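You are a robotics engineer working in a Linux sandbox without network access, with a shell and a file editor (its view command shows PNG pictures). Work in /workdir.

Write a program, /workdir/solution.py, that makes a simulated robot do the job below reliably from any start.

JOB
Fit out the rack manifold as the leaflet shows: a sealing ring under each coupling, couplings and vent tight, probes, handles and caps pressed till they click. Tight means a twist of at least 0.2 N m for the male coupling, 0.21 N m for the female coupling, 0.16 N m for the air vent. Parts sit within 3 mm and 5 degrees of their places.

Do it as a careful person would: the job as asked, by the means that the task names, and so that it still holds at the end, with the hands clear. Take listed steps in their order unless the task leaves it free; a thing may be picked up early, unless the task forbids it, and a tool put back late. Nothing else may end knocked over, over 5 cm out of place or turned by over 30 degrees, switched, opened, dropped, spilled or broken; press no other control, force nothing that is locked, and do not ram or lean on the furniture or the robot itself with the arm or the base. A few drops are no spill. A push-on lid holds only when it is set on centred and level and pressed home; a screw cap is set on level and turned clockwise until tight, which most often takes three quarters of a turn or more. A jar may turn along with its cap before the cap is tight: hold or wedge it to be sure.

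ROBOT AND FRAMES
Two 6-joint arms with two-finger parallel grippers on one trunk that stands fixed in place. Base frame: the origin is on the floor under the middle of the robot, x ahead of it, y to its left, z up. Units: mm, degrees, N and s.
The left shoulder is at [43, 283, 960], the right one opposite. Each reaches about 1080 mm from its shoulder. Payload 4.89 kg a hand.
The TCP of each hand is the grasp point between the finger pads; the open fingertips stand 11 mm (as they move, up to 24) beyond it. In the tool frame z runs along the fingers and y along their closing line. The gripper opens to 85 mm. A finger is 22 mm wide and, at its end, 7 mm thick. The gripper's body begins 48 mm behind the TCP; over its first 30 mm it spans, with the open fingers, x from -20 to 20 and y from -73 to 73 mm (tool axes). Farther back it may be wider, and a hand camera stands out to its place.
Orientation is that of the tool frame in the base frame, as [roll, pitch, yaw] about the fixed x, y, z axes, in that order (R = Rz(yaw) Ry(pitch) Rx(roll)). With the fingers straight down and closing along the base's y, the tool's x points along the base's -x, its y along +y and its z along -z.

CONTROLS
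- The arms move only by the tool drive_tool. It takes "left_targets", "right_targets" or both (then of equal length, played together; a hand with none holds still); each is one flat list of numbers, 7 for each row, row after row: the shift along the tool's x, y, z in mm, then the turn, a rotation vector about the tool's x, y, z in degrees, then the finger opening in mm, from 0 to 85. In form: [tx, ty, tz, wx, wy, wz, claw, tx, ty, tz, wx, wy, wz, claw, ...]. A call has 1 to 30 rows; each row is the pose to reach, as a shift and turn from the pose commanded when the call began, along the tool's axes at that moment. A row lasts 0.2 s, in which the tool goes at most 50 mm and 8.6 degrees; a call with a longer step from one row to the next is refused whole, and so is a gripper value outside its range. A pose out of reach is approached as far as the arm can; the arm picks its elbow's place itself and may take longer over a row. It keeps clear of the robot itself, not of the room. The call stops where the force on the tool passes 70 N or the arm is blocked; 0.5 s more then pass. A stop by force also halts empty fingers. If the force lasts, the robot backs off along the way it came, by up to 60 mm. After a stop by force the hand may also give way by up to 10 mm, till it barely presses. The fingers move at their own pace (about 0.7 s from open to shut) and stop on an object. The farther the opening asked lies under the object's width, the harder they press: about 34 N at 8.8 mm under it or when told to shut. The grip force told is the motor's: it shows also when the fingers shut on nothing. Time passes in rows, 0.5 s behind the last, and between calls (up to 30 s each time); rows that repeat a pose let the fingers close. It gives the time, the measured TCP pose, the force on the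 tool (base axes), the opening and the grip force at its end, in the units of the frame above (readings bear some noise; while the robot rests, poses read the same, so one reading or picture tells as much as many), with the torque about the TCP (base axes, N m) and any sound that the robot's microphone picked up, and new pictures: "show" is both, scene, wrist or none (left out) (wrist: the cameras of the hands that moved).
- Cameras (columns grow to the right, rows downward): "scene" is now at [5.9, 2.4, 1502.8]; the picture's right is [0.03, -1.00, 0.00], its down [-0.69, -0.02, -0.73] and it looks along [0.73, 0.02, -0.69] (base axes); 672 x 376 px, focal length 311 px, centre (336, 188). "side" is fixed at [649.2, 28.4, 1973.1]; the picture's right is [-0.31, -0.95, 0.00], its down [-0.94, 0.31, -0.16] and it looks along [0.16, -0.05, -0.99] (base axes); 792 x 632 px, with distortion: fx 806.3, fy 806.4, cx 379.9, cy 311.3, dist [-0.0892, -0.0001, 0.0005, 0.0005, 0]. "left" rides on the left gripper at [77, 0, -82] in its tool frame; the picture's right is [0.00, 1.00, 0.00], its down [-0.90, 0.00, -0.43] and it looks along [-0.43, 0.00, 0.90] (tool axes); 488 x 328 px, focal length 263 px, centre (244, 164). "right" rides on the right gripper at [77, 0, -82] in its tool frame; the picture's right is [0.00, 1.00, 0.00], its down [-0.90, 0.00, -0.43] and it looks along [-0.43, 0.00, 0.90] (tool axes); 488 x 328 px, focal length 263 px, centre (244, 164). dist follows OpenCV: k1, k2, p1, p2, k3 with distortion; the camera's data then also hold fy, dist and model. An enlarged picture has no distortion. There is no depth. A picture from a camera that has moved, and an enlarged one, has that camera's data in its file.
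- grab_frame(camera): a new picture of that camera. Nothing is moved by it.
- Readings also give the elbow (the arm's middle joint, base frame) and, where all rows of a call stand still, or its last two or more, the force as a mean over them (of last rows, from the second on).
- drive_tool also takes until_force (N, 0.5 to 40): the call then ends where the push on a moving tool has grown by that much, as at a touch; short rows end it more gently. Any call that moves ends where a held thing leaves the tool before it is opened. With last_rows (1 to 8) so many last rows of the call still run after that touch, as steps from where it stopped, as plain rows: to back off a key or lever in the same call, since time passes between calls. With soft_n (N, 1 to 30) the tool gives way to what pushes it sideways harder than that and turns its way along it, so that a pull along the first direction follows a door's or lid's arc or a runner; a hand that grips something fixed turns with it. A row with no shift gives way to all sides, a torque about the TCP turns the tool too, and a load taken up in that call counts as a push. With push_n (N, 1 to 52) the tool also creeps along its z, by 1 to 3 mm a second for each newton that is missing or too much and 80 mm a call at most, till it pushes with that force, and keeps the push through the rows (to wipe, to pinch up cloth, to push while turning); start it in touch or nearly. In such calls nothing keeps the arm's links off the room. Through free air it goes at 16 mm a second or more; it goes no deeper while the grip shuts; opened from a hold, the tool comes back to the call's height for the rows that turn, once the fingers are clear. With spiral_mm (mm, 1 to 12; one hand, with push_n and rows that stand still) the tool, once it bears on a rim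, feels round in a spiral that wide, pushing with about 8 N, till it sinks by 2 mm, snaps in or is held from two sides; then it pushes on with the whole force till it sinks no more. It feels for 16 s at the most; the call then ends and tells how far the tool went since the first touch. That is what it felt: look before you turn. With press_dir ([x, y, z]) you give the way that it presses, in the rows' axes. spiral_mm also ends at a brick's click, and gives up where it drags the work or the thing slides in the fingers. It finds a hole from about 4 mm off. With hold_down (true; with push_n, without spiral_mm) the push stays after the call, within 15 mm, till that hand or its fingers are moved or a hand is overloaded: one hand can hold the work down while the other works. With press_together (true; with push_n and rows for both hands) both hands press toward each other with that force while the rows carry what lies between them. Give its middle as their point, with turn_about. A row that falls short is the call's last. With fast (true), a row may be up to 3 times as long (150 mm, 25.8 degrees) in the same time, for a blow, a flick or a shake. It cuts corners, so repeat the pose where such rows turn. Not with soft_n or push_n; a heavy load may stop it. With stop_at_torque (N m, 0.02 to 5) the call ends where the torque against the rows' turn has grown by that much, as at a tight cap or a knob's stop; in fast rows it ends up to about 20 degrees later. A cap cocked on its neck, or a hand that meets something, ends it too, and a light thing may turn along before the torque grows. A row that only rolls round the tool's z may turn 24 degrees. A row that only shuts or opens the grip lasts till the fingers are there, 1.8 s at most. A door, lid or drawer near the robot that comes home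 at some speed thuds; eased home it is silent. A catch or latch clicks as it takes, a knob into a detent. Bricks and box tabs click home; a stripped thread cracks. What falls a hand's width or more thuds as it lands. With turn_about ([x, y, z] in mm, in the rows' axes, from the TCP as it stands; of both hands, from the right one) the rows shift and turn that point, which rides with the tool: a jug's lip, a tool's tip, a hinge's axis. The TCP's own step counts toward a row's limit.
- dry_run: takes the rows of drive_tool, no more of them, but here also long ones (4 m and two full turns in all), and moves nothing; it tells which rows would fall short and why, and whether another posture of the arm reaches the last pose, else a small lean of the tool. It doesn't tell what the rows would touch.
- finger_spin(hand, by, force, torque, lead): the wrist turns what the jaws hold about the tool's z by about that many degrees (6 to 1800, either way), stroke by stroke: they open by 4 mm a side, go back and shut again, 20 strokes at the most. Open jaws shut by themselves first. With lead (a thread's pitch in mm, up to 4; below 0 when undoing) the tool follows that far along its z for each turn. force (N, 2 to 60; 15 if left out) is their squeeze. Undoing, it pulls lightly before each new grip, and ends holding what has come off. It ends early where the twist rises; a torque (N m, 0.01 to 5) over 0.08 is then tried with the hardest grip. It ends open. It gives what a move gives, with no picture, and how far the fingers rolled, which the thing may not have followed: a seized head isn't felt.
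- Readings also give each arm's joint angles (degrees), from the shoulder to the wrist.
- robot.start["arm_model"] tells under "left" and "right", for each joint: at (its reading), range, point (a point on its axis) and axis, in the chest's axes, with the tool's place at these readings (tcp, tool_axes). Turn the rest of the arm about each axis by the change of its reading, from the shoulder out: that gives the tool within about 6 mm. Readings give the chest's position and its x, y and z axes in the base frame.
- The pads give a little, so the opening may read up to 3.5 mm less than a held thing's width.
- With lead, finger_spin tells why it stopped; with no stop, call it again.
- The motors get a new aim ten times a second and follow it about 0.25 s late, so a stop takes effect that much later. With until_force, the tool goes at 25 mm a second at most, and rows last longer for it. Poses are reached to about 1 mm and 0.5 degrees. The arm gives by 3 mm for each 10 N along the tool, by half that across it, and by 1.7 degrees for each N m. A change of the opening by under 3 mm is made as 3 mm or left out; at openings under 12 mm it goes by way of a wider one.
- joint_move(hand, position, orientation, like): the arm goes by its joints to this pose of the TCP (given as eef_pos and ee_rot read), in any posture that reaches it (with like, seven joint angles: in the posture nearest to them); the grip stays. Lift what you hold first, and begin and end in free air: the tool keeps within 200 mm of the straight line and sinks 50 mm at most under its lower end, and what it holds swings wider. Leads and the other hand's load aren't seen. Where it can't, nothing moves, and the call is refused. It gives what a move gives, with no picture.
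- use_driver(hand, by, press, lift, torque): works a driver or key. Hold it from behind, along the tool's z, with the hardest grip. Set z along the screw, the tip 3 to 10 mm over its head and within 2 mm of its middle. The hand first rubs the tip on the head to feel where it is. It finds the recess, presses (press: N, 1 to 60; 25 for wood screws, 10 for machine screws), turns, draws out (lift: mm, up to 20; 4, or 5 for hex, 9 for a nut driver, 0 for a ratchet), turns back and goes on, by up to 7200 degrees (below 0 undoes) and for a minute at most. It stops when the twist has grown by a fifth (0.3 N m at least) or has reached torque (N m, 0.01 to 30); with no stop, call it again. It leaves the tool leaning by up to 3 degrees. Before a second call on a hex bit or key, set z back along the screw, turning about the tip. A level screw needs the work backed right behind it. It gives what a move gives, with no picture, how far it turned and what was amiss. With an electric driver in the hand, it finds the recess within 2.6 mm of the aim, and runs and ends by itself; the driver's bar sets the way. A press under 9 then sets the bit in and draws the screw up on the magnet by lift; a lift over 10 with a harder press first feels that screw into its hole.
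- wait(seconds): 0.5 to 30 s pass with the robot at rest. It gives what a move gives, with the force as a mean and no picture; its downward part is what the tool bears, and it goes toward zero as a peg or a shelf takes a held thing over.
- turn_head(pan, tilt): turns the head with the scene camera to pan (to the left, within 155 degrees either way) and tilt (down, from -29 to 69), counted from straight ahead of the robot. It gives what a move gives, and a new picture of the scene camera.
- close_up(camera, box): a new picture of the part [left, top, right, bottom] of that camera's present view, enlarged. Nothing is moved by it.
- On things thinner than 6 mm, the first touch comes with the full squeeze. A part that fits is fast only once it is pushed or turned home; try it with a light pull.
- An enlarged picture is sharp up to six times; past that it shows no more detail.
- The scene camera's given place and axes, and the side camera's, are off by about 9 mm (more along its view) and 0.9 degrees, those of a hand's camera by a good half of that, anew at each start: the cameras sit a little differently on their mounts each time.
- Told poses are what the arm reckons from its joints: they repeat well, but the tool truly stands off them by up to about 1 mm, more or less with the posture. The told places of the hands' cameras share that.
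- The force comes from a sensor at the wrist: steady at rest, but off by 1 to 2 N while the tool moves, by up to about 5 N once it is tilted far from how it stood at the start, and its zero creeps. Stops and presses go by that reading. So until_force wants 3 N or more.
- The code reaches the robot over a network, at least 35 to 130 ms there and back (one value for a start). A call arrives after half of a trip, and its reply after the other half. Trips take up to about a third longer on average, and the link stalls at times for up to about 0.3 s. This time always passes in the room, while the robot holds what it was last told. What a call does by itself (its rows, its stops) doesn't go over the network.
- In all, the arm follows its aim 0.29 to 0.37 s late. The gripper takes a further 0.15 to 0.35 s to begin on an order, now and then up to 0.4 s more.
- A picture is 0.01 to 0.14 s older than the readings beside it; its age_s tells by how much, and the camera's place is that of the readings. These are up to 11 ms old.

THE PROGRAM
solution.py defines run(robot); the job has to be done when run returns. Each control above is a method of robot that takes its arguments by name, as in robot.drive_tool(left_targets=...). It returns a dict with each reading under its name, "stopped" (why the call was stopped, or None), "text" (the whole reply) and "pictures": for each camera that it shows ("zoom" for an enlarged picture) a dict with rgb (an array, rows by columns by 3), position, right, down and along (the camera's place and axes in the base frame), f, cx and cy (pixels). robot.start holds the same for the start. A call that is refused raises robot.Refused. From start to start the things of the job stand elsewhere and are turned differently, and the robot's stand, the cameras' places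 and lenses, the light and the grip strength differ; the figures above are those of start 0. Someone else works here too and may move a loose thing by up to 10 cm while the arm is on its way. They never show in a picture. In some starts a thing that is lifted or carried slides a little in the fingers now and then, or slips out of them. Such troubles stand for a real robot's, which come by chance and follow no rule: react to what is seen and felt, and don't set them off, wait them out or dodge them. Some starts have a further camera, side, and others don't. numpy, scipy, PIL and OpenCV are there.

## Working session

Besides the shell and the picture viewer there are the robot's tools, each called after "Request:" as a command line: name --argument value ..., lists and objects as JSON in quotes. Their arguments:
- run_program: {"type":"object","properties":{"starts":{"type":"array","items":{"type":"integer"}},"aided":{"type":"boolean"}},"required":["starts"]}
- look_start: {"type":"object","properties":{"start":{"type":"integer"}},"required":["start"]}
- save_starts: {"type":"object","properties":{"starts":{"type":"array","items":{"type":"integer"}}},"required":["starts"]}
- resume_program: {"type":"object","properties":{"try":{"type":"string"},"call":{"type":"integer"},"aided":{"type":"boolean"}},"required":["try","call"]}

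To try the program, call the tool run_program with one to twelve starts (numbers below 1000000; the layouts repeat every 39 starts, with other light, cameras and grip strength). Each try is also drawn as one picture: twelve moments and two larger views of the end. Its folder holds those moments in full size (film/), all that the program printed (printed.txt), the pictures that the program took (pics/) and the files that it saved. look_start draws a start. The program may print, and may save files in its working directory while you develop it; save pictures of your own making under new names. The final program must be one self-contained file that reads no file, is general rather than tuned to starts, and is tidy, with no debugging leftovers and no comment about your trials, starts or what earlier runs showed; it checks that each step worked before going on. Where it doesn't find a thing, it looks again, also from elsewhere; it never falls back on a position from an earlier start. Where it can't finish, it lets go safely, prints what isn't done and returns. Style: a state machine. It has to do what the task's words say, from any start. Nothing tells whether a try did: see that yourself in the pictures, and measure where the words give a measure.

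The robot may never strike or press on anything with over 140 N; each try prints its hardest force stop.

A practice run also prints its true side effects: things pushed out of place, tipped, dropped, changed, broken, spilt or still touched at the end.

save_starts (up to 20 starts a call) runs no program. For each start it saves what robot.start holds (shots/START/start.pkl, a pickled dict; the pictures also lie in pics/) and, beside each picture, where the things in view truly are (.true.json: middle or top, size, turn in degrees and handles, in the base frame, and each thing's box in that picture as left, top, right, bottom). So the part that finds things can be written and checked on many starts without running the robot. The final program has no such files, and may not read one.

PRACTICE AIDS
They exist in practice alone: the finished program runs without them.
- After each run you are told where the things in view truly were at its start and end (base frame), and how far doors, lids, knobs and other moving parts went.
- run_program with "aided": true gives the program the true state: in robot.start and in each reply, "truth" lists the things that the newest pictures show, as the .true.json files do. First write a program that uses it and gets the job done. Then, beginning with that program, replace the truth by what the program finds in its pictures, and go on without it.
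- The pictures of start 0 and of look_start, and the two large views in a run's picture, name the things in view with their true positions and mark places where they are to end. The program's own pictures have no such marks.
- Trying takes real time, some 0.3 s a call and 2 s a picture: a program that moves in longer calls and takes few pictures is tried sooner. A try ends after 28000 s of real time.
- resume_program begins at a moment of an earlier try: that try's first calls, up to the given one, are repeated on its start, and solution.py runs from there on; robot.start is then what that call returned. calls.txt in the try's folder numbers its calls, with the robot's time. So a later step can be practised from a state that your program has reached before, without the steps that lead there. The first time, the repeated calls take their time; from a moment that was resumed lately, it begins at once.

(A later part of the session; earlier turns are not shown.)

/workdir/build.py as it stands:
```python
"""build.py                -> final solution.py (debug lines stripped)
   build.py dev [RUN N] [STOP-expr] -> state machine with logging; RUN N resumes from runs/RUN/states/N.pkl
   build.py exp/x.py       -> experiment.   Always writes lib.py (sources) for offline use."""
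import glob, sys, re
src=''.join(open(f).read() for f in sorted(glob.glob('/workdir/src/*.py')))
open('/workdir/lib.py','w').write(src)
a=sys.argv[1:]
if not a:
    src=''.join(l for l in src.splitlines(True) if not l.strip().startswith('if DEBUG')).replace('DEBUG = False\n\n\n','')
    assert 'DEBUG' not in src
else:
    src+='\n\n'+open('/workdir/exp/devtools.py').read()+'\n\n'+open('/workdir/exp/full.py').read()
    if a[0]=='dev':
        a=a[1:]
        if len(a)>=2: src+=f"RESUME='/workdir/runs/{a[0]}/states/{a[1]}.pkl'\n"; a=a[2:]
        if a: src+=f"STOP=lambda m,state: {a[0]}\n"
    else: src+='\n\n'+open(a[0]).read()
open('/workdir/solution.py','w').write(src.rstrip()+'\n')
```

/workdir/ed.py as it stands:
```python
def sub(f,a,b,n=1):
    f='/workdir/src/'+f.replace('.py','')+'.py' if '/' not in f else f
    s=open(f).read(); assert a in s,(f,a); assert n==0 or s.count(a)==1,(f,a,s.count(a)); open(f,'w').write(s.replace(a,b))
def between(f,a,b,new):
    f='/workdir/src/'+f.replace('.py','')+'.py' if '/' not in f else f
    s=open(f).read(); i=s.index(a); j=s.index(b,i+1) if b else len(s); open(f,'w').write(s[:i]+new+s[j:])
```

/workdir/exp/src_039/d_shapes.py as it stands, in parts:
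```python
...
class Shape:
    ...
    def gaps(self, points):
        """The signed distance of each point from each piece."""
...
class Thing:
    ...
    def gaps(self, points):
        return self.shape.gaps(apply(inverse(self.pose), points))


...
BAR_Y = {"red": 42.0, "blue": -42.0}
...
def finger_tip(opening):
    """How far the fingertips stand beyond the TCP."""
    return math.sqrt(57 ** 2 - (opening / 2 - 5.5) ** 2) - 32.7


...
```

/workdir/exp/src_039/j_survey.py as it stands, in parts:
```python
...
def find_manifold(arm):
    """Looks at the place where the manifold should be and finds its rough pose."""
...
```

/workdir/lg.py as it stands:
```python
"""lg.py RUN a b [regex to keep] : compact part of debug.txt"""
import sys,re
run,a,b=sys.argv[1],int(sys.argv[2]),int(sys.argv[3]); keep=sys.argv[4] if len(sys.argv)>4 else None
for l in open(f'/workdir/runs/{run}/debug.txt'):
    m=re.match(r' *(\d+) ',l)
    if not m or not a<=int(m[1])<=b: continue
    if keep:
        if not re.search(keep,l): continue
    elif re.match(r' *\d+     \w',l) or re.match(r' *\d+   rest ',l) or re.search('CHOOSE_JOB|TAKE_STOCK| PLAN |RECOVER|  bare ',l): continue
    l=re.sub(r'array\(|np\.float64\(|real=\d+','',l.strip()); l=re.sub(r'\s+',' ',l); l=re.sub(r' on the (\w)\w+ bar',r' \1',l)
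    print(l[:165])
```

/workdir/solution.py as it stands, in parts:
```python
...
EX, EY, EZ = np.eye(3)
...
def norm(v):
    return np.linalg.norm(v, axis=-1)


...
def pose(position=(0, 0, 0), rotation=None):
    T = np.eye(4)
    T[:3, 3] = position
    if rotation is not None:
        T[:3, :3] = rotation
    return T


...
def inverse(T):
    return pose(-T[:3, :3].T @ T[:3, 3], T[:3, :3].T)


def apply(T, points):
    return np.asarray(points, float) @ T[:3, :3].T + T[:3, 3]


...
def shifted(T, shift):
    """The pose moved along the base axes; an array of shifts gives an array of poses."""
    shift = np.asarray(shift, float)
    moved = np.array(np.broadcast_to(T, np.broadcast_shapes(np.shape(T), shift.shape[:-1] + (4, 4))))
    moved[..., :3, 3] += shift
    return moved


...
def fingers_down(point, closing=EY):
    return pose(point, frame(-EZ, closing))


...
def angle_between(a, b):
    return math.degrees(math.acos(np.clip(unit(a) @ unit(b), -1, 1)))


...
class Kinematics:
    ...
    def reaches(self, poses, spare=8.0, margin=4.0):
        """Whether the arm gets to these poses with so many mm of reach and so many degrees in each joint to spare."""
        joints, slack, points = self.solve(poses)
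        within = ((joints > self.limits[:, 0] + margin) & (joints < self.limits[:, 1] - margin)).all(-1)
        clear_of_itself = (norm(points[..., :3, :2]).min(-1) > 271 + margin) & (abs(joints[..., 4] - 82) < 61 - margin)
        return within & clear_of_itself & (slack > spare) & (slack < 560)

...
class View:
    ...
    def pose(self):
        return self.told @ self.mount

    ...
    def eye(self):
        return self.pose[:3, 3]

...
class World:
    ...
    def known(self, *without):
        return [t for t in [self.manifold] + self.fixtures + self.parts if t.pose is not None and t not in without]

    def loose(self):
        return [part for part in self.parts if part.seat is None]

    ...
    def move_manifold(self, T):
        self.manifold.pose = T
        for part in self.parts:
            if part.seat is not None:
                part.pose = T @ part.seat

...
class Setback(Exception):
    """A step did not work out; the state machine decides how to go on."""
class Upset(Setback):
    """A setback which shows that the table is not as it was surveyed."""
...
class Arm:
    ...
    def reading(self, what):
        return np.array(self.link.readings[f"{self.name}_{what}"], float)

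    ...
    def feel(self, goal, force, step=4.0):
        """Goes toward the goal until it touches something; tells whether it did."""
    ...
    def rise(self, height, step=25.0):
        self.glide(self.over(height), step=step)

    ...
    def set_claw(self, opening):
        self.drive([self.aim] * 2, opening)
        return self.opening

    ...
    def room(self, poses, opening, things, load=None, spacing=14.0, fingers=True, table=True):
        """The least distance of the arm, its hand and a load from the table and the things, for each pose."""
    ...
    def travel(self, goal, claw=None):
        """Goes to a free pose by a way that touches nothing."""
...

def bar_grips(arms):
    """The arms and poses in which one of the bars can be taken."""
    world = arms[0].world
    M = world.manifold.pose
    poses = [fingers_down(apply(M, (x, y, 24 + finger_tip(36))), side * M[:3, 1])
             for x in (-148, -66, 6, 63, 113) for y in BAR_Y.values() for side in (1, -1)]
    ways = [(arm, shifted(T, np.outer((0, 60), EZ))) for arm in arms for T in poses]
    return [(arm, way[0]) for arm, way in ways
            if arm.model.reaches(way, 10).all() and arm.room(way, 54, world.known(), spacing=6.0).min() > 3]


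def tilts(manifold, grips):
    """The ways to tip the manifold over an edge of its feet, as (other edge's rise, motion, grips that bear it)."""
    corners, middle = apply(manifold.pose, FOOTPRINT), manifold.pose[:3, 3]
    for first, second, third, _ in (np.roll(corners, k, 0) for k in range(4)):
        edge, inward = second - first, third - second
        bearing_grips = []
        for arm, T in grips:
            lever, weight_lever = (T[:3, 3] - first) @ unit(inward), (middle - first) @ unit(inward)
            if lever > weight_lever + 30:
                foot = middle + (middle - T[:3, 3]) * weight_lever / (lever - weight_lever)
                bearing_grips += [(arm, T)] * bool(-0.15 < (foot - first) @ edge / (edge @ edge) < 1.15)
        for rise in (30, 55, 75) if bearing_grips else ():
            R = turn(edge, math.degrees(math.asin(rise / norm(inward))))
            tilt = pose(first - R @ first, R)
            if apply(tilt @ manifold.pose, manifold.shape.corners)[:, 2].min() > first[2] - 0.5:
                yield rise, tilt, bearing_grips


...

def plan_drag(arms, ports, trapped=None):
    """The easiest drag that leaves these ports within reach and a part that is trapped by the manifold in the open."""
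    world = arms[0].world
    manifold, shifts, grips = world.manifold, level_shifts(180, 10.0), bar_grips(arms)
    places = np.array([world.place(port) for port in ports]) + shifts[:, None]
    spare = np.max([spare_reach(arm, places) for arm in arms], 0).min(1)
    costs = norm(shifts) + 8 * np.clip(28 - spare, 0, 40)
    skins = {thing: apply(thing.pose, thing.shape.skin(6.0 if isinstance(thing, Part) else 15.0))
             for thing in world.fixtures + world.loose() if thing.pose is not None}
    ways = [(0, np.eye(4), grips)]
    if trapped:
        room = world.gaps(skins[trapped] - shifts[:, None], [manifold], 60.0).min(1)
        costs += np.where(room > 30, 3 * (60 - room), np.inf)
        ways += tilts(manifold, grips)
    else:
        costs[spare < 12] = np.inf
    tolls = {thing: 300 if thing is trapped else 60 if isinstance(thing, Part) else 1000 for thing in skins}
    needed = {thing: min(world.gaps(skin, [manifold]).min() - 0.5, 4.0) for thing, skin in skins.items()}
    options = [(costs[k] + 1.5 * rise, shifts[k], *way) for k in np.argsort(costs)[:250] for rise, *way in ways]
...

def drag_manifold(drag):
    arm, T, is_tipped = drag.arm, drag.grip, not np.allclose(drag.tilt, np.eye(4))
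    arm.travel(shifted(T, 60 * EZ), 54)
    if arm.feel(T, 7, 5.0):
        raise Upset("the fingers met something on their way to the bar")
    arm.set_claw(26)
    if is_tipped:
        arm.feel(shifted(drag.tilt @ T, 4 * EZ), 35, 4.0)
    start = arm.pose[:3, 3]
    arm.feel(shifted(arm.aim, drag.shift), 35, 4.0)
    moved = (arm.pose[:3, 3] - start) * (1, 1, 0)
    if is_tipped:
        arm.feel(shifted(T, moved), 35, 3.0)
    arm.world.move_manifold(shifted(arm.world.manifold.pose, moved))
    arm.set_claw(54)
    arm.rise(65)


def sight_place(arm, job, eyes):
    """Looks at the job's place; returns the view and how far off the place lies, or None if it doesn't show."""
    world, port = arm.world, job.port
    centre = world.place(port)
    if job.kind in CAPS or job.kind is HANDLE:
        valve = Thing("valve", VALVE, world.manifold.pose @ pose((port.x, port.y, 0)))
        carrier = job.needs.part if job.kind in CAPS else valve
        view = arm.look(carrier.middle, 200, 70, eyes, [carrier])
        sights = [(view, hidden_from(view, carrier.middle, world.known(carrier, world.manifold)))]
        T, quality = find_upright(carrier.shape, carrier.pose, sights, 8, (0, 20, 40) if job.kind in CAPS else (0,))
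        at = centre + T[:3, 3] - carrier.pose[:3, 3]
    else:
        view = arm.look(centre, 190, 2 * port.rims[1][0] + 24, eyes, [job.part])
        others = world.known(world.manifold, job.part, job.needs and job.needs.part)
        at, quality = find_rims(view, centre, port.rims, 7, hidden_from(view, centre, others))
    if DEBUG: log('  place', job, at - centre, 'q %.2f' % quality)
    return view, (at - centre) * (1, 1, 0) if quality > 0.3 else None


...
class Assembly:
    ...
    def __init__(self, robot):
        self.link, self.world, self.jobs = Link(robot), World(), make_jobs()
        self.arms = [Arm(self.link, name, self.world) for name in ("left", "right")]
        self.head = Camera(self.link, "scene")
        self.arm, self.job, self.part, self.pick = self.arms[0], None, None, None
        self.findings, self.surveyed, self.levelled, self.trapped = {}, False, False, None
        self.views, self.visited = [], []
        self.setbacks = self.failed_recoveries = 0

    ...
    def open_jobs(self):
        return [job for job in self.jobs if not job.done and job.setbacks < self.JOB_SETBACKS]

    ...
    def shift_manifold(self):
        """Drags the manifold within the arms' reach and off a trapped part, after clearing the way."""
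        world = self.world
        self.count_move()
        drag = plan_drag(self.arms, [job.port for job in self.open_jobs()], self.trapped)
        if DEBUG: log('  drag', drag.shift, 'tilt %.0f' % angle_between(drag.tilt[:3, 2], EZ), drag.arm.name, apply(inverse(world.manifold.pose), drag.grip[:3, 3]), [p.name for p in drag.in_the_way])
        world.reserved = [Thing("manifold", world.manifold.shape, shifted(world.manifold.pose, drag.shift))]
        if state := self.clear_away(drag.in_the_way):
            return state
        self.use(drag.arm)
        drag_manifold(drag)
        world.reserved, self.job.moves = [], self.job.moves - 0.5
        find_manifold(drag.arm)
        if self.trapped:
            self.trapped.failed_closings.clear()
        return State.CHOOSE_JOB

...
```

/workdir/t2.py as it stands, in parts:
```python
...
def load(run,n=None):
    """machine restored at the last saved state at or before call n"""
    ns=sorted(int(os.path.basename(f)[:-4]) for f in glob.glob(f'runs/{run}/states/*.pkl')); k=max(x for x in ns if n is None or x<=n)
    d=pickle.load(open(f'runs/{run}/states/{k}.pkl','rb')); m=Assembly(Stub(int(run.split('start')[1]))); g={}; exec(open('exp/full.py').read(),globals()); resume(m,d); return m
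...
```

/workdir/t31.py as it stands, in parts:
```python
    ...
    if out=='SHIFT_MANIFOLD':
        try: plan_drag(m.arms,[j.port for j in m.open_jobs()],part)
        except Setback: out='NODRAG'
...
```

```bash
cd /workdir && cat > e_tmp.py <<'E'
from ed import *
f='m_mounting'
between(f,'def bar_grips(arms):','def tilts(','''def bar_grips(arms, failed):
    """The arms and poses in which one of the bars can be taken, leaving out the places on it that have failed."""
    world = arms[0].world
    M = world.manifold.pose
    places = [(x, y, 24 + finger_tip(36)) for x in (-119, -66, 6, 63, 113) for y in BAR_Y.values()]
    poses = [fingers_down(apply(M, place), side * M[:3, 1]) for place in places for side in (1, -1)
             if all(norm(place - other) > 10 for other in failed)]
    ways = [(arm, shifted(T, np.outer((0, 60), EZ))) for arm in arms for T in poses]
    return [(arm, way[0]) for arm, way in ways
            if arm.model.reaches(way, 10).all() and arm.room(way, 54, world.known(), spacing=6.0).min() > 3]


''')
sub(f,'def plan_drag(arms, ports, trapped=None):','def plan_drag(arms, ports, trapped, failed):')
sub(f,'bar_grips(arms)\n','bar_grips(arms, failed)\n')
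sub(f,"""    ways = [(0, np.eye(4), grips)]
""","""    for part in (part for part in world.loose() if part in skins):
        costs += 2 * np.minimum(45 - world.gaps(part.middle - shifts, [manifold], 45.0), 30)
    ways = [(0, np.eye(4), grips)]
""")
between(f,'def drag_manifold(drag):','def sight_place(','''def drag_manifold(drag):
    """Carries the drag out and measures where the manifold has got to."""
    arm, T, is_tipped = drag.arm, drag.grip, not np.allclose(drag.tilt, np.eye(4))
    manifold, before = arm.world.manifold, arm.world.manifold.middle
    arm.travel(shifted(T, 60 * EZ), 54)
    if arm.feel(T, 7, 5.0):
        raise Upset("the fingers met something on their way to the bar")
    arm.set_claw(26)
    if arm.reading("finger_force") > 6:
        if is_tipped:
            arm.feel(shifted(drag.tilt @ T, 4 * EZ), 35, 4.0)
        start = arm.pose[:3, 3]
        arm.feel(shifted(arm.aim, drag.shift), 35, 4.0)
        moved = (arm.pose[:3, 3] - start) * (1, 1, 0)
        if is_tipped:
            arm.feel(shifted(T, moved), 35, 3.0)
        arm.world.move_manifold(shifted(manifold.pose, moved))
    arm.set_claw(54)
    arm.rise(65)
    find_manifold(arm)
    if norm(manifold.middle - before) < norm(drag.shift) / 4:
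        raise Setback("the manifold did not come along")


''')
f='n_machine'
sub(f,"""        self.views, self.visited = [], []
        self.setbacks =""","""        self.views, self.visited, self.failed_drags = [], [], collections.deque(maxlen=3)
        self.setbacks =""")
sub(f,"self.open_jobs()], self.trapped)","self.open_jobs()], self.trapped, self.failed_drags)")
sub(f,"""        drag_manifold(drag)
        world.reserved, self.job.moves = [], self.job.moves - 0.5
        find_manifold(drag.arm)
""","""        self.failed_drags.append(apply(inverse(world.manifold.pose), drag.grip[:3, 3]))
        world.reserved, self.job.moves = [], self.job.moves - 0.5
        drag_manifold(drag)
        self.failed_drags.clear()
""")
E
python3 e_tmp.py && python3 build.py && python3 namecheck.py | grep undefined; awk 'length>120' solution.py; grep -n "class Thing" -A12 src/d_shapes.py; grep -n "def find_manifold" -A24 src/j_survey.py; sed -i 's/for j in m.open_jobs()\],part)/for j in m.open_jobs()],part,[])/' t31.py; python3 build.py dev; python3 - <<'E'
from t2 import *
for run,n,tr in (('039_start135',910,'red handle'),('039_start135',424,'red male coupling'),('035_start84',215,None),('035_start76',215,None),('035_start80',215,None),('039_start131',215,None)):
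    if not tr: n=min(int(l.split()[0]) for l in open(f'runs/{run}/debug.txt') if 'SHIFT_MANIFOLD' in l)
    m=load(run,n); W=m.world; t=time.time()
    d=plan_drag(m.arms,[j.port for j in m.open_jobs()],tr and next(p for p in W.parts if p.name==tr),[])
    print(run,n,d.shift,round(angle_between(d.tilt[:3,2],EZ)),d.arm.name,apply(inverse(W.manifold.pose),d.grip[:3,3]).round(),[p.name for p in d.in_the_way],round(time.time()-t,1),'| was',[l.split('drag')[1].strip()[:50] for l in open(f'runs/{run}/debug.txt') if ' drag ' in l and int(l.split()[0])>=n][0])
E
```

```text
undefined self in top
78:class Thing:
79-    """A shape in the room; its pose is None while its whereabouts are unknown."""
80-
81-    def __init__(self, name, shape, at=None):
82-        self.name, self.shape, self.pose = name, shape, at
83-
84-    @property
85-    def middle(self):
86-        return apply(self.pose, self.shape.middle)
87-
88-    def gaps(self, points):
89-        return self.shape.gaps(apply(inverse(self.pose), points))
90-
77:def find_manifold(arm):
78-    """Looks at the place where the manifold should be and finds its rough pose."""
79-    world, eyes = arm.world, []
80-    for distance in (330, 420):
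81-        view = arm.look(apply(world.manifold.pose, MARKS.middle * (0.5, 1, 1)), distance, 0.9 * distance, eyes)
82-        T, score = spot_manifold(world, view)
83-        if DEBUG: log('  manifold score %.2f' % score, T is not None and untwist(inverse(world.manifold.pose) @ T))
84-        if score > 0.35:
85-            world.move_manifold(T)
86-            return view
87-        eyes.append(view.eye)
88-    raise Setback(f"the {arm.name} camera does not see the manifold")
89-
90-
91-def fingertips_on(arm, point):
92-    """The handiest pose with the closed fingertips on this point, or None."""
93-    poses = shifted(spins(15) @ fingers_down(finger_tip(0) * EZ), point)
94-    usable = poses[arm.model.reaches(shifted(poses, 22 * EZ), 3)]
95-    for T in sorted(usable, key=arm.effort):
96-        if arm.room([T], 0, arm.world.known(), spacing=7.0, fingers=False) > 6:
97-            return T
98-    return None
99-
100-
101-def touch_down(arm, T, give):
039_start135 910 [-60. -80.   0.] 11 left [-66. -42.  47.] [] 1.7 | was [-70. -60.   0.] tilt 7 left [-148.    -42.     46
039_start135 424 [  10. -120.    0.] 7 left [ 63. -42.  47.] [] 3.7 | was [-60. 110.   0.] tilt 11 left [ 6.   42.   46.91] 
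035_start84 246 [-90.  60.   0.] 0 right [-119.   42.   47.] [] 0.4 | was [-90.  60.   0.] tilt 0 right [-148.     42.     4
035_start76 243 [-40. -20.   0.] 0 left [  6. -42.  47.] ['red male coupling'] 0.4 | was [-40.  10.   0.] tilt 0 right [ 6.   42.   46.91] 
035_start80 227 [-60. -70.   0.] 0 right [ 6. 42. 47.] [] 0.5 | was [-50. -10.   0.] tilt 0 right [113.    42.    46.9
039_start131 259 [-30.  10.   0.] 0 right [-119.   42.   47.] [] 0.3 | was [-30.  10.   0.] tilt 0 right [-148.     42.     4
```

```bash
cd /workdir && cat > e_tmp.py <<'E'
from ed import *
sub('m_mounting',"costs += 2 * np.minimum(45 - world.gaps(part.middle - shifts, [manifold], 45.0), 30)","costs += 1.2 * np.minimum(40 - world.gaps(part.middle - shifts, [manifold], 40.0), 30)")
E
python3 e_tmp.py; python3 build.py dev 039_start135 910 "all(j.done for j in m.jobs[:13])"; grep -n "def resume" -A14 exp/full.py | cut -c1-200; for s in 128 129 130 131 137; do grep SETBACK runs/039_start$s/debug.txt | sed 's/ on the \(return\|supply\) bar//g' | cut -c1-130; echo; done
```

```text
16:def resume(m,d):
17-    restore(d,m.world,m.arms); P=m.world.parts; e=d['m']
18-    for j,v in zip(m.jobs,d['jobs']): j.__dict__.update(v); j.part=None if v['part'] is None else P[v['part']]; j.setbacks=j.moves=j.searches=0
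19-    m.arm=m.arms[e['arm']]; m.job=None if e['job'] is None else m.jobs[e['job']]; m.part=None if e['part'] is None else P[e['part']]
20-    m.findings={a:None for a in m.arms}; m.levelled=True; m.surveyed=e['surveyed']
21-    for a,w in zip(m.arms,e['widths']): a.grip_width=w
22-    if e['hold'] is not None: m.pick=Pick(m.part.kind.holds[e['hold']],None,EZ,0,None,0)
23-    return State[e['state']]
24-STOP=None; RESUME=None; RESPOT=False
25-def run(robot):
26-    global _KEEP
27-    d=_pickle.load(open(RESUME,'rb')) if RESUME else None
28-    robot=Rec(robot,d['n'] if d else 0); _LOG[:]=open('debug.txt','w'),robot; _KEEP=open('keep.pkl','wb')
29-    m=Assembly(robot)
30-    if d:
 232 SETBACK FIT green small ring | the left arm was stopped: stopped in row 7 (left hand): the held thing left the tool; the comm
 805 SETBACK MOVE_PART red handle | the left arm was stopped: stopped in row 3 (left hand): the held thing left the tool; the comm
1008 SETBACK MOVE_PART red small cap | the right arm was stopped: stopped in row 6 (right hand): the held thing left the tool; the
1103 SETBACK FIT blue small cap | the fingers did not close on the blue small cap
1157 SETBACK MOVE_PART red large cap | the red large cap is not where it was
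1165 SETBACK MOVE_PART red large cap | the red large cap is not where it was
1207 SETBACK FIT red large cap | the right arm was stopped: stopped in row 7 (right hand): the held thing left the tool; the comma

 466 SETBACK MOVE_PART blue male coupling | the fingers did not close on the blue male coupling
 657 SETBACK MOVE_PART brass air vent | the right arm was stopped: stopped in row 3 (right hand): the held thing left the tool; th
 748 SETBACK FIT white probe | the left arm was stopped: stopped in row 9 (left hand): the held thing left the tool; the commanded
 900 SETBACK MOVE_PART red handle | the right arm was stopped: stopped in row 9 (right hand): the held thing left the tool; the co
 952 SETBACK FIT red handle | the right arm was stopped: stopped in row 7 (right hand): the held thing left the tool; the commande
1062 SETBACK MOVE_PART blue handle | the left arm was stopped: stopped in row 6 (left hand): the held thing left the tool; the com

 480 SETBACK MOVE_PART blue male coupling | the left arm was stopped: stopped in row 3 (left hand): the held thing left the tool; 
1114 SETBACK FIT blue small cap | the right arm was stopped: stopped in row 3 (right hand): the held thing left the tool; the comm
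1141 SETBACK MOVE_PART blue small cap | the right arm was stopped: stopped in row 8 (right hand): the held thing left the tool; th
1158 SETBACK PLAN blue small cap | there is no way to get at the blue small cap
1212 SETBACK PLAN blue small cap | there is no way to get at the blue small cap

 426 SETBACK MOVE_PART red male coupling | the red male coupling is not where it was
 638 SETBACK FIT red female coupling | the ring for the red female coupling is not in its seat
 731 SETBACK FIT blue female coupling | the left arm was stopped: stopped in row 7 (left hand): the held thing left the tool; the 
 886 SETBACK FIT brass air vent | the left arm was stopped: stopped in row 6 (left hand): the held thing left the tool; the comman

 819 SETBACK MOVE_PART brass air vent | the right arm was stopped: stopped in row 19 (right hand): the held thing left the tool; t
1249 SETBACK MOVE_PART blue handle | the left arm was stopped: stopped in row 20 (left hand): the held thing left the tool; the co
1272 SETBACK MOVE_PART blue handle | the fingers did not close on the blue handle
```

Request:
resume_program --try "039_start135" --call 910

```text
start 135: the program crashed; ended at 1824 s after 0 calls; force stops 0; side effects: none; picture: runs/040_start135/film.png
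truly, at the start (base frame, mm): rack manifold middle [706.0, 76.0, 777.0], turned -153.0 degrees; small sealing ring middle [737.0, 373.0, 761.0], turned -99.0 degrees; large sealing ring middle [746.0, 427.0, 761.0], turned -99.0 degrees; small sealing ring middle [799.0, 363.0, 761.0], turned -99.0 degrees; large sealing ring middle [807.0, 417.0, 761.0], turned -99.0 degrees; male coupling middle [873.0, -119.0, 762.0], turned 103.0 degrees; small dust cap middle [944.0, -72.0, 750.0], turned 86.0 degrees; female coupling middle [933.0, 80.0, 754.0], turned -95.0 degrees; large dust cap middle [756.0, -300.0, 747.0], turned -1.0 degrees; temperature probe middle [634.0, 344.0, 749.0], turned 39.0 degrees; valve handle middle [648.0, 271.0, 747.0], turned -40.0 degrees; male coupling middle [925.0, 27.0, 752.0], turned -147.0 degrees; small dust cap middle [929.0, -170.0, 750.0], turned 30.0 degrees; female coupling middle [936.0, -296.0, 754.0], turned 139.0 degrees; large dust cap middle [864.0, -269.0, 757.0], turned 17.0 degrees; temperature probe middle [845.0, 343.0, 759.0], turned 128.0 degrees
truly, at the end (base frame, mm): rack manifold middle [646.0, 183.0, 777.0], turned -153.0 degrees; small sealing ring middle [652.0, 234.0, 806.0], turned -153.0 degrees; large sealing ring middle [632.0, 129.0, 806.0], turned 167.0 degrees; small sealing ring middle [690.0, 158.0, 806.0], turned -110.0 degrees; large sealing ring middle [594.0, 203.0, 806.0], turned -171.0 degrees; male coupling middle [652.0, 233.0, 825.0], turned -93.0 degrees; small dust cap middle [944.0, -72.0, 750.0], turned 86.0 degrees; female coupling middle [594.0, 204.0, 827.0], turned -40.0 degrees; large dust cap middle [756.0, -300.0, 747.0], turned -1.0 degrees; temperature probe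 middle [588.0, 106.0, 822.0], turned 76.0 degrees; valve handle middle [648.0, 271.0, 747.0], turned -40.0 degrees; male coupling middle [690.0, 158.0, 825.0], turned -52.0 degrees; small dust cap middle [929.0, -170.0, 750.0], turned 30.0 degrees; female coupling middle [633.0, 129.0, 827.0], turned 15.0 degrees; large dust cap middle [864.0, -269.0, 757.0], turned 17.0 degrees; temperature probe middle [550.0, 181.0, 822.0], turned -162.0 degrees
Traceback (most recent call last):
  File "solution.py", line 2988, in run
    d=_pickle.load(open(RESUME,'rb')) if RESUME else None
                   ~~~~^^^^^^^^^^^^^
FileNotFoundError: [Errno 2] No such file or directory: '/workdir/runs/039_start135/states/910.pkl'
```

```bash
cd /workdir && ls runs/039_start135/states | sort -n | awk -F. '$1>880 && $1<950' | tr '\n' ' '; echo; python3 lg.py 039_start130 1141 1235 | grep -v "identify\|rest \|fixtures" | cut -c1-130 | head -36; echo; python3 lg.py 039_start131 636 690 | grep -v "identify\|rest " | cut -c1-130 | head -22
```

```text
904.pkl 925.pkl 946.pkl 
1141 heard thud
1141 SETBACK MOVE_PART blue small cap s | the right arm was stopped: stopped in row 8 (right hand): the held thing left the tool; 
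1141 SEARCH right t=2165 
1151 cap end blue small cap side 1 facing 0.45 ratio 0.67
1151 LOCATE right blue small cap s t=2176 
1158 located blue small cap ([1103.01, -459.05, 750.17]), [-0.29, 0.96, -0. ]), 0.89)
1158 moves right False None None
1158 moves left False None None
1158 moves right True None None
1158 moves left True None None
1158 SPOT_MANIFOLD right t=2181 
1161 scene score 0.70
1161 SURVEY right t=2189 
1164 manifold score 0.52 [ 8.7 -2.74 0. 0. -0. -0.02]
1204 LOCATE left blue small cap s t=2257 
1212 cap end blue small cap side -1 facing 0.53 ratio 0.63
1212 located blue small cap ([1103.24, -459.08, 750.18]), [-0.28, 0.96, 0. ]), 0.92)
1212 moves right False None None
1212 moves left False None None
1212 moves right True None None
1212 moves left True None None
1212 LOCATE right blue small cap s t=2272 
1218 located blue small cap ([1103.17, -458.75, 750.15]), [-0.28, 0.96, 0. ]), 0.89)
1218 moves right False None 7.6
1218 MOVE_PART right t=2278 
1221 pre-grasp blue small cap q 0.95 seen 1.00 moved 0.7 turn 1.3
1224 grip blue small cap width 20.1 of 20 force 25.5 tilt 34 cost 7.6 patch on pad [4. 0. 0.] miss [ 0.13 0.16 -0.26]
1227 in hand blue small cap q 0.50 near 0.81 far 0.80 shift 0.9 [ 0.68 0.7 -1.19] axis [ 0.09 0.01 -1.31]
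1229 in hand blue small cap q 0.50 near 0.77 far 0.78 shift 0.8 [ 0.9 0.64 -1.13] axis [ 1.27 0.02 -0.86]
1231 set down blue small cap True dz 0.1 F [ 0.1 -0.8 0.4] tilt 0 [563.33 -62.22 774.03]
1234 LOCATE right blue small cap s t=2311 

638 place red female coupling r [-0.25 0.08 0. ] q 0.42
638 ring [-0.67 -2.05 0. ] q 0.20
638 SETBACK FIT red female coupling r | the ring for the red female coupling r is not in its seat
638 CHECK_RING left t=1026 
640 place orange large ring r [-0.56 -0.02 0. ] q 0.43
640 ring [0.04 0.58 0. ] q 0.42
640 LOCATE left red female coupling r t=1028 
650 located red female coupling ([539.68, -61.11, 770.28]), [0., 0., 1.]), 0.82)
652 FIT left t=1052 
656 place red female coupling r [ 0.28 -0.48 0. ] q 0.65
656 ring [-0.72 1.14 0. ] q 0.45
658 pre-grasp red female coupling q 0.76 seen 1.00 moved 0.1 turn 0.0
664 grip red female coupling width 28.8 of 28.6 force 41.2 tilt 0 cost 0.6 patch on pad [ 0. 0. -8.5] miss [-0.37 -0.68 -0.18]
667 in hand red female coupling q 0.55 near 0.63 far 0.63 shift 0.9 [0.09 0.32 0.56] axis [0. 0. 0.]
669 in hand red female coupling q 0.55 near 0.69 far 0.70 shift 0.9 [0.11 0.32 0.57] axis [0. 0. 0.]
672 lowered red female coupling r left 6.0 of 10.5 [ 0.24 -0.44] F [-0.4 -0.3 -0.7]
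672 SCREW left t=1086 
673 spin None 920.0 6 z 849.7 open 42.8
674 spin the twist at the wrist rose to the torque asked for 126.0 3 z 848.9 open 42.8
676 CHECK_HOME left t=1182 
682 top red female coupling r proud 0.5
683 LOCATE left blue female coupling s t=1193 
```

```bash
cd /workdir && ls runs/039_start135/states | sort -n | tr '\n' ' ' | tail -c 400; echo; python3 build.py dev 039_start135 904 "all(j.done for j in m.jobs[:13])" && wc -l solution.py && tail -40 solution.py
```

```text
kl 283.pkl 316.pkl 346.pkl 374.pkl 399.pkl 406.pkl 418.pkl 439.pkl 462.pkl 496.pkl 520.pkl 562.pkl 588.pkl 613.pkl 649.pkl 676.pkl 717.pkl 742.pkl 776.pkl 825.pkl 849.pkl 904.pkl 925.pkl 946.pkl 967.pkl 991.pkl 1010.pkl 1029.pkl 1052.pkl 1076.pkl 1097.pkl 1118.pkl 1141.pkl 1162.pkl 1181.pkl 1203.pkl 1226.pkl 1234.pkl 1255.pkl 1279.pkl 1301.pkl 1347.pkl 1398.pkl 1422.pkl 1473.pkl 1524.pkl 1579.pkl 
3008 solution.py
    _last[0]=state
    log(state.name,m.arm.name,m.job if state in (State.LOCATE,State.FEEL_SEAT) else '','t=%.0f'%m.link.readings['clock'],'real=%.0f'%(_time.time()-_LOG[1]._t))
    if state in (State.CHOOSE_JOB,State.SURVEY,State.RECOVER):
        d=snapshot(m.world,m.arms,_LOG[1]._n); P=m.world.parts
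        d['jobs']=[dict(part=j.part and P.index(j.part),done=j.done,setbacks=j.setbacks,moves=j.moves,searches=j.searches,tries=j.tries,maybe_taken=j.maybe_taken) for j in m.jobs]
        d['m']=dict(state=state.name,arm=m.arms.index(m.arm),job=m.job and m.jobs.index(m.job),part=m.part and P.index(m.part),surveyed=m.surveyed,widths=[a.grip_width for a in m.arms],hold=m.pick and m.part.kind.holds.index(m.pick.hold) if m.pick and m.pick.hold in m.part.kind.holds else None)
        _os.makedirs('states',exist_ok=True); _pickle.dump(d,open(f'states/{d["n"]}.pkl','wb'))
    if STOP and STOP(m,state): raise SystemExit
def resume(m,d):
    restore(d,m.world,m.arms); P=m.world.parts; e=d['m']
    for j,v in zip(m.jobs,d['jobs']): j.__dict__.update(v); j.part=None if v['part'] is None else P[v['part']]; j.setbacks=j.moves=j.searches=0
    m.arm=m.arms[e['arm']]; m.job=None if e['job'] is None else m.jobs[e['job']]; m.part=None if e['part'] is None else P[e['part']]
    m.findings={a:None for a in m.arms}; m.levelled=True; m.surveyed=e['surveyed']
    for a,w in zip(m.arms,e['widths']): a.grip_width=w
    if e['hold'] is not None: m.pick=Pick(m.part.kind.holds[e['hold']],None,EZ,0,None,0)
    return State[e['state']]
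STOP=None; RESUME=None; RESPOT=False
def run(robot):
    global _KEEP
    d=_pickle.load(open(RESUME,'rb')) if RESUME else None
    robot=Rec(robot,d['n'] if d else 0); _LOG[:]=open('debug.txt','w'),robot; _KEEP=open('keep.pkl','wb')
    m=Assembly(robot)
    if d:
        first=resume(m,d); real=m.spot_manifold
        def once(): m.spot_manifold=real; return first
        m.spot_manifold=once
    import contextlib,io
    try:
        with contextlib.redirect_stdout(io.StringIO()): m.run()
    except SystemExit: pass
    if RESPOT:
        M=m.world.manifold.pose.copy(); m.world.move_manifold(shifted(M,np.array([40.,-50,0])))
        try:
            m.spot_manifold(); log('RESPOT head',untwist(inverse(M)@m.world.manifold.pose))
            find_manifold(m.use(m.nearest_arms(m.world.manifold.middle)[0])); log('RESPOT hand',untwist(inverse(M)@m.world.manifold.pose))
            m.arm.park()
        except Setback as e: log('RESPOT failed',e)
    print('left:',[str(j) for j in m.jobs if not j.done][:3],'setbacks',m.setbacks)
RESUME='/workdir/runs/039_start135/states/904.pkl'
STOP=lambda m,state: all(j.done for j in m.jobs[:13])
```

```bash
cd /workdir; wc -l src/*
```

```text
   112 src/a_geometry.py
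    67 src/b_kinematics.py
   119 src/c_camera.py
   204 src/d_shapes.py
   249 src/e_fitting.py
   158 src/f_parts.py
   243 src/g_world.py
   369 src/h_arm.py
   278 src/j_survey.py
   272 src/k_grips.py
   147 src/l_handling.py
   265 src/m_mounting.py
   423 src/n_machine.py
  2906 total
```

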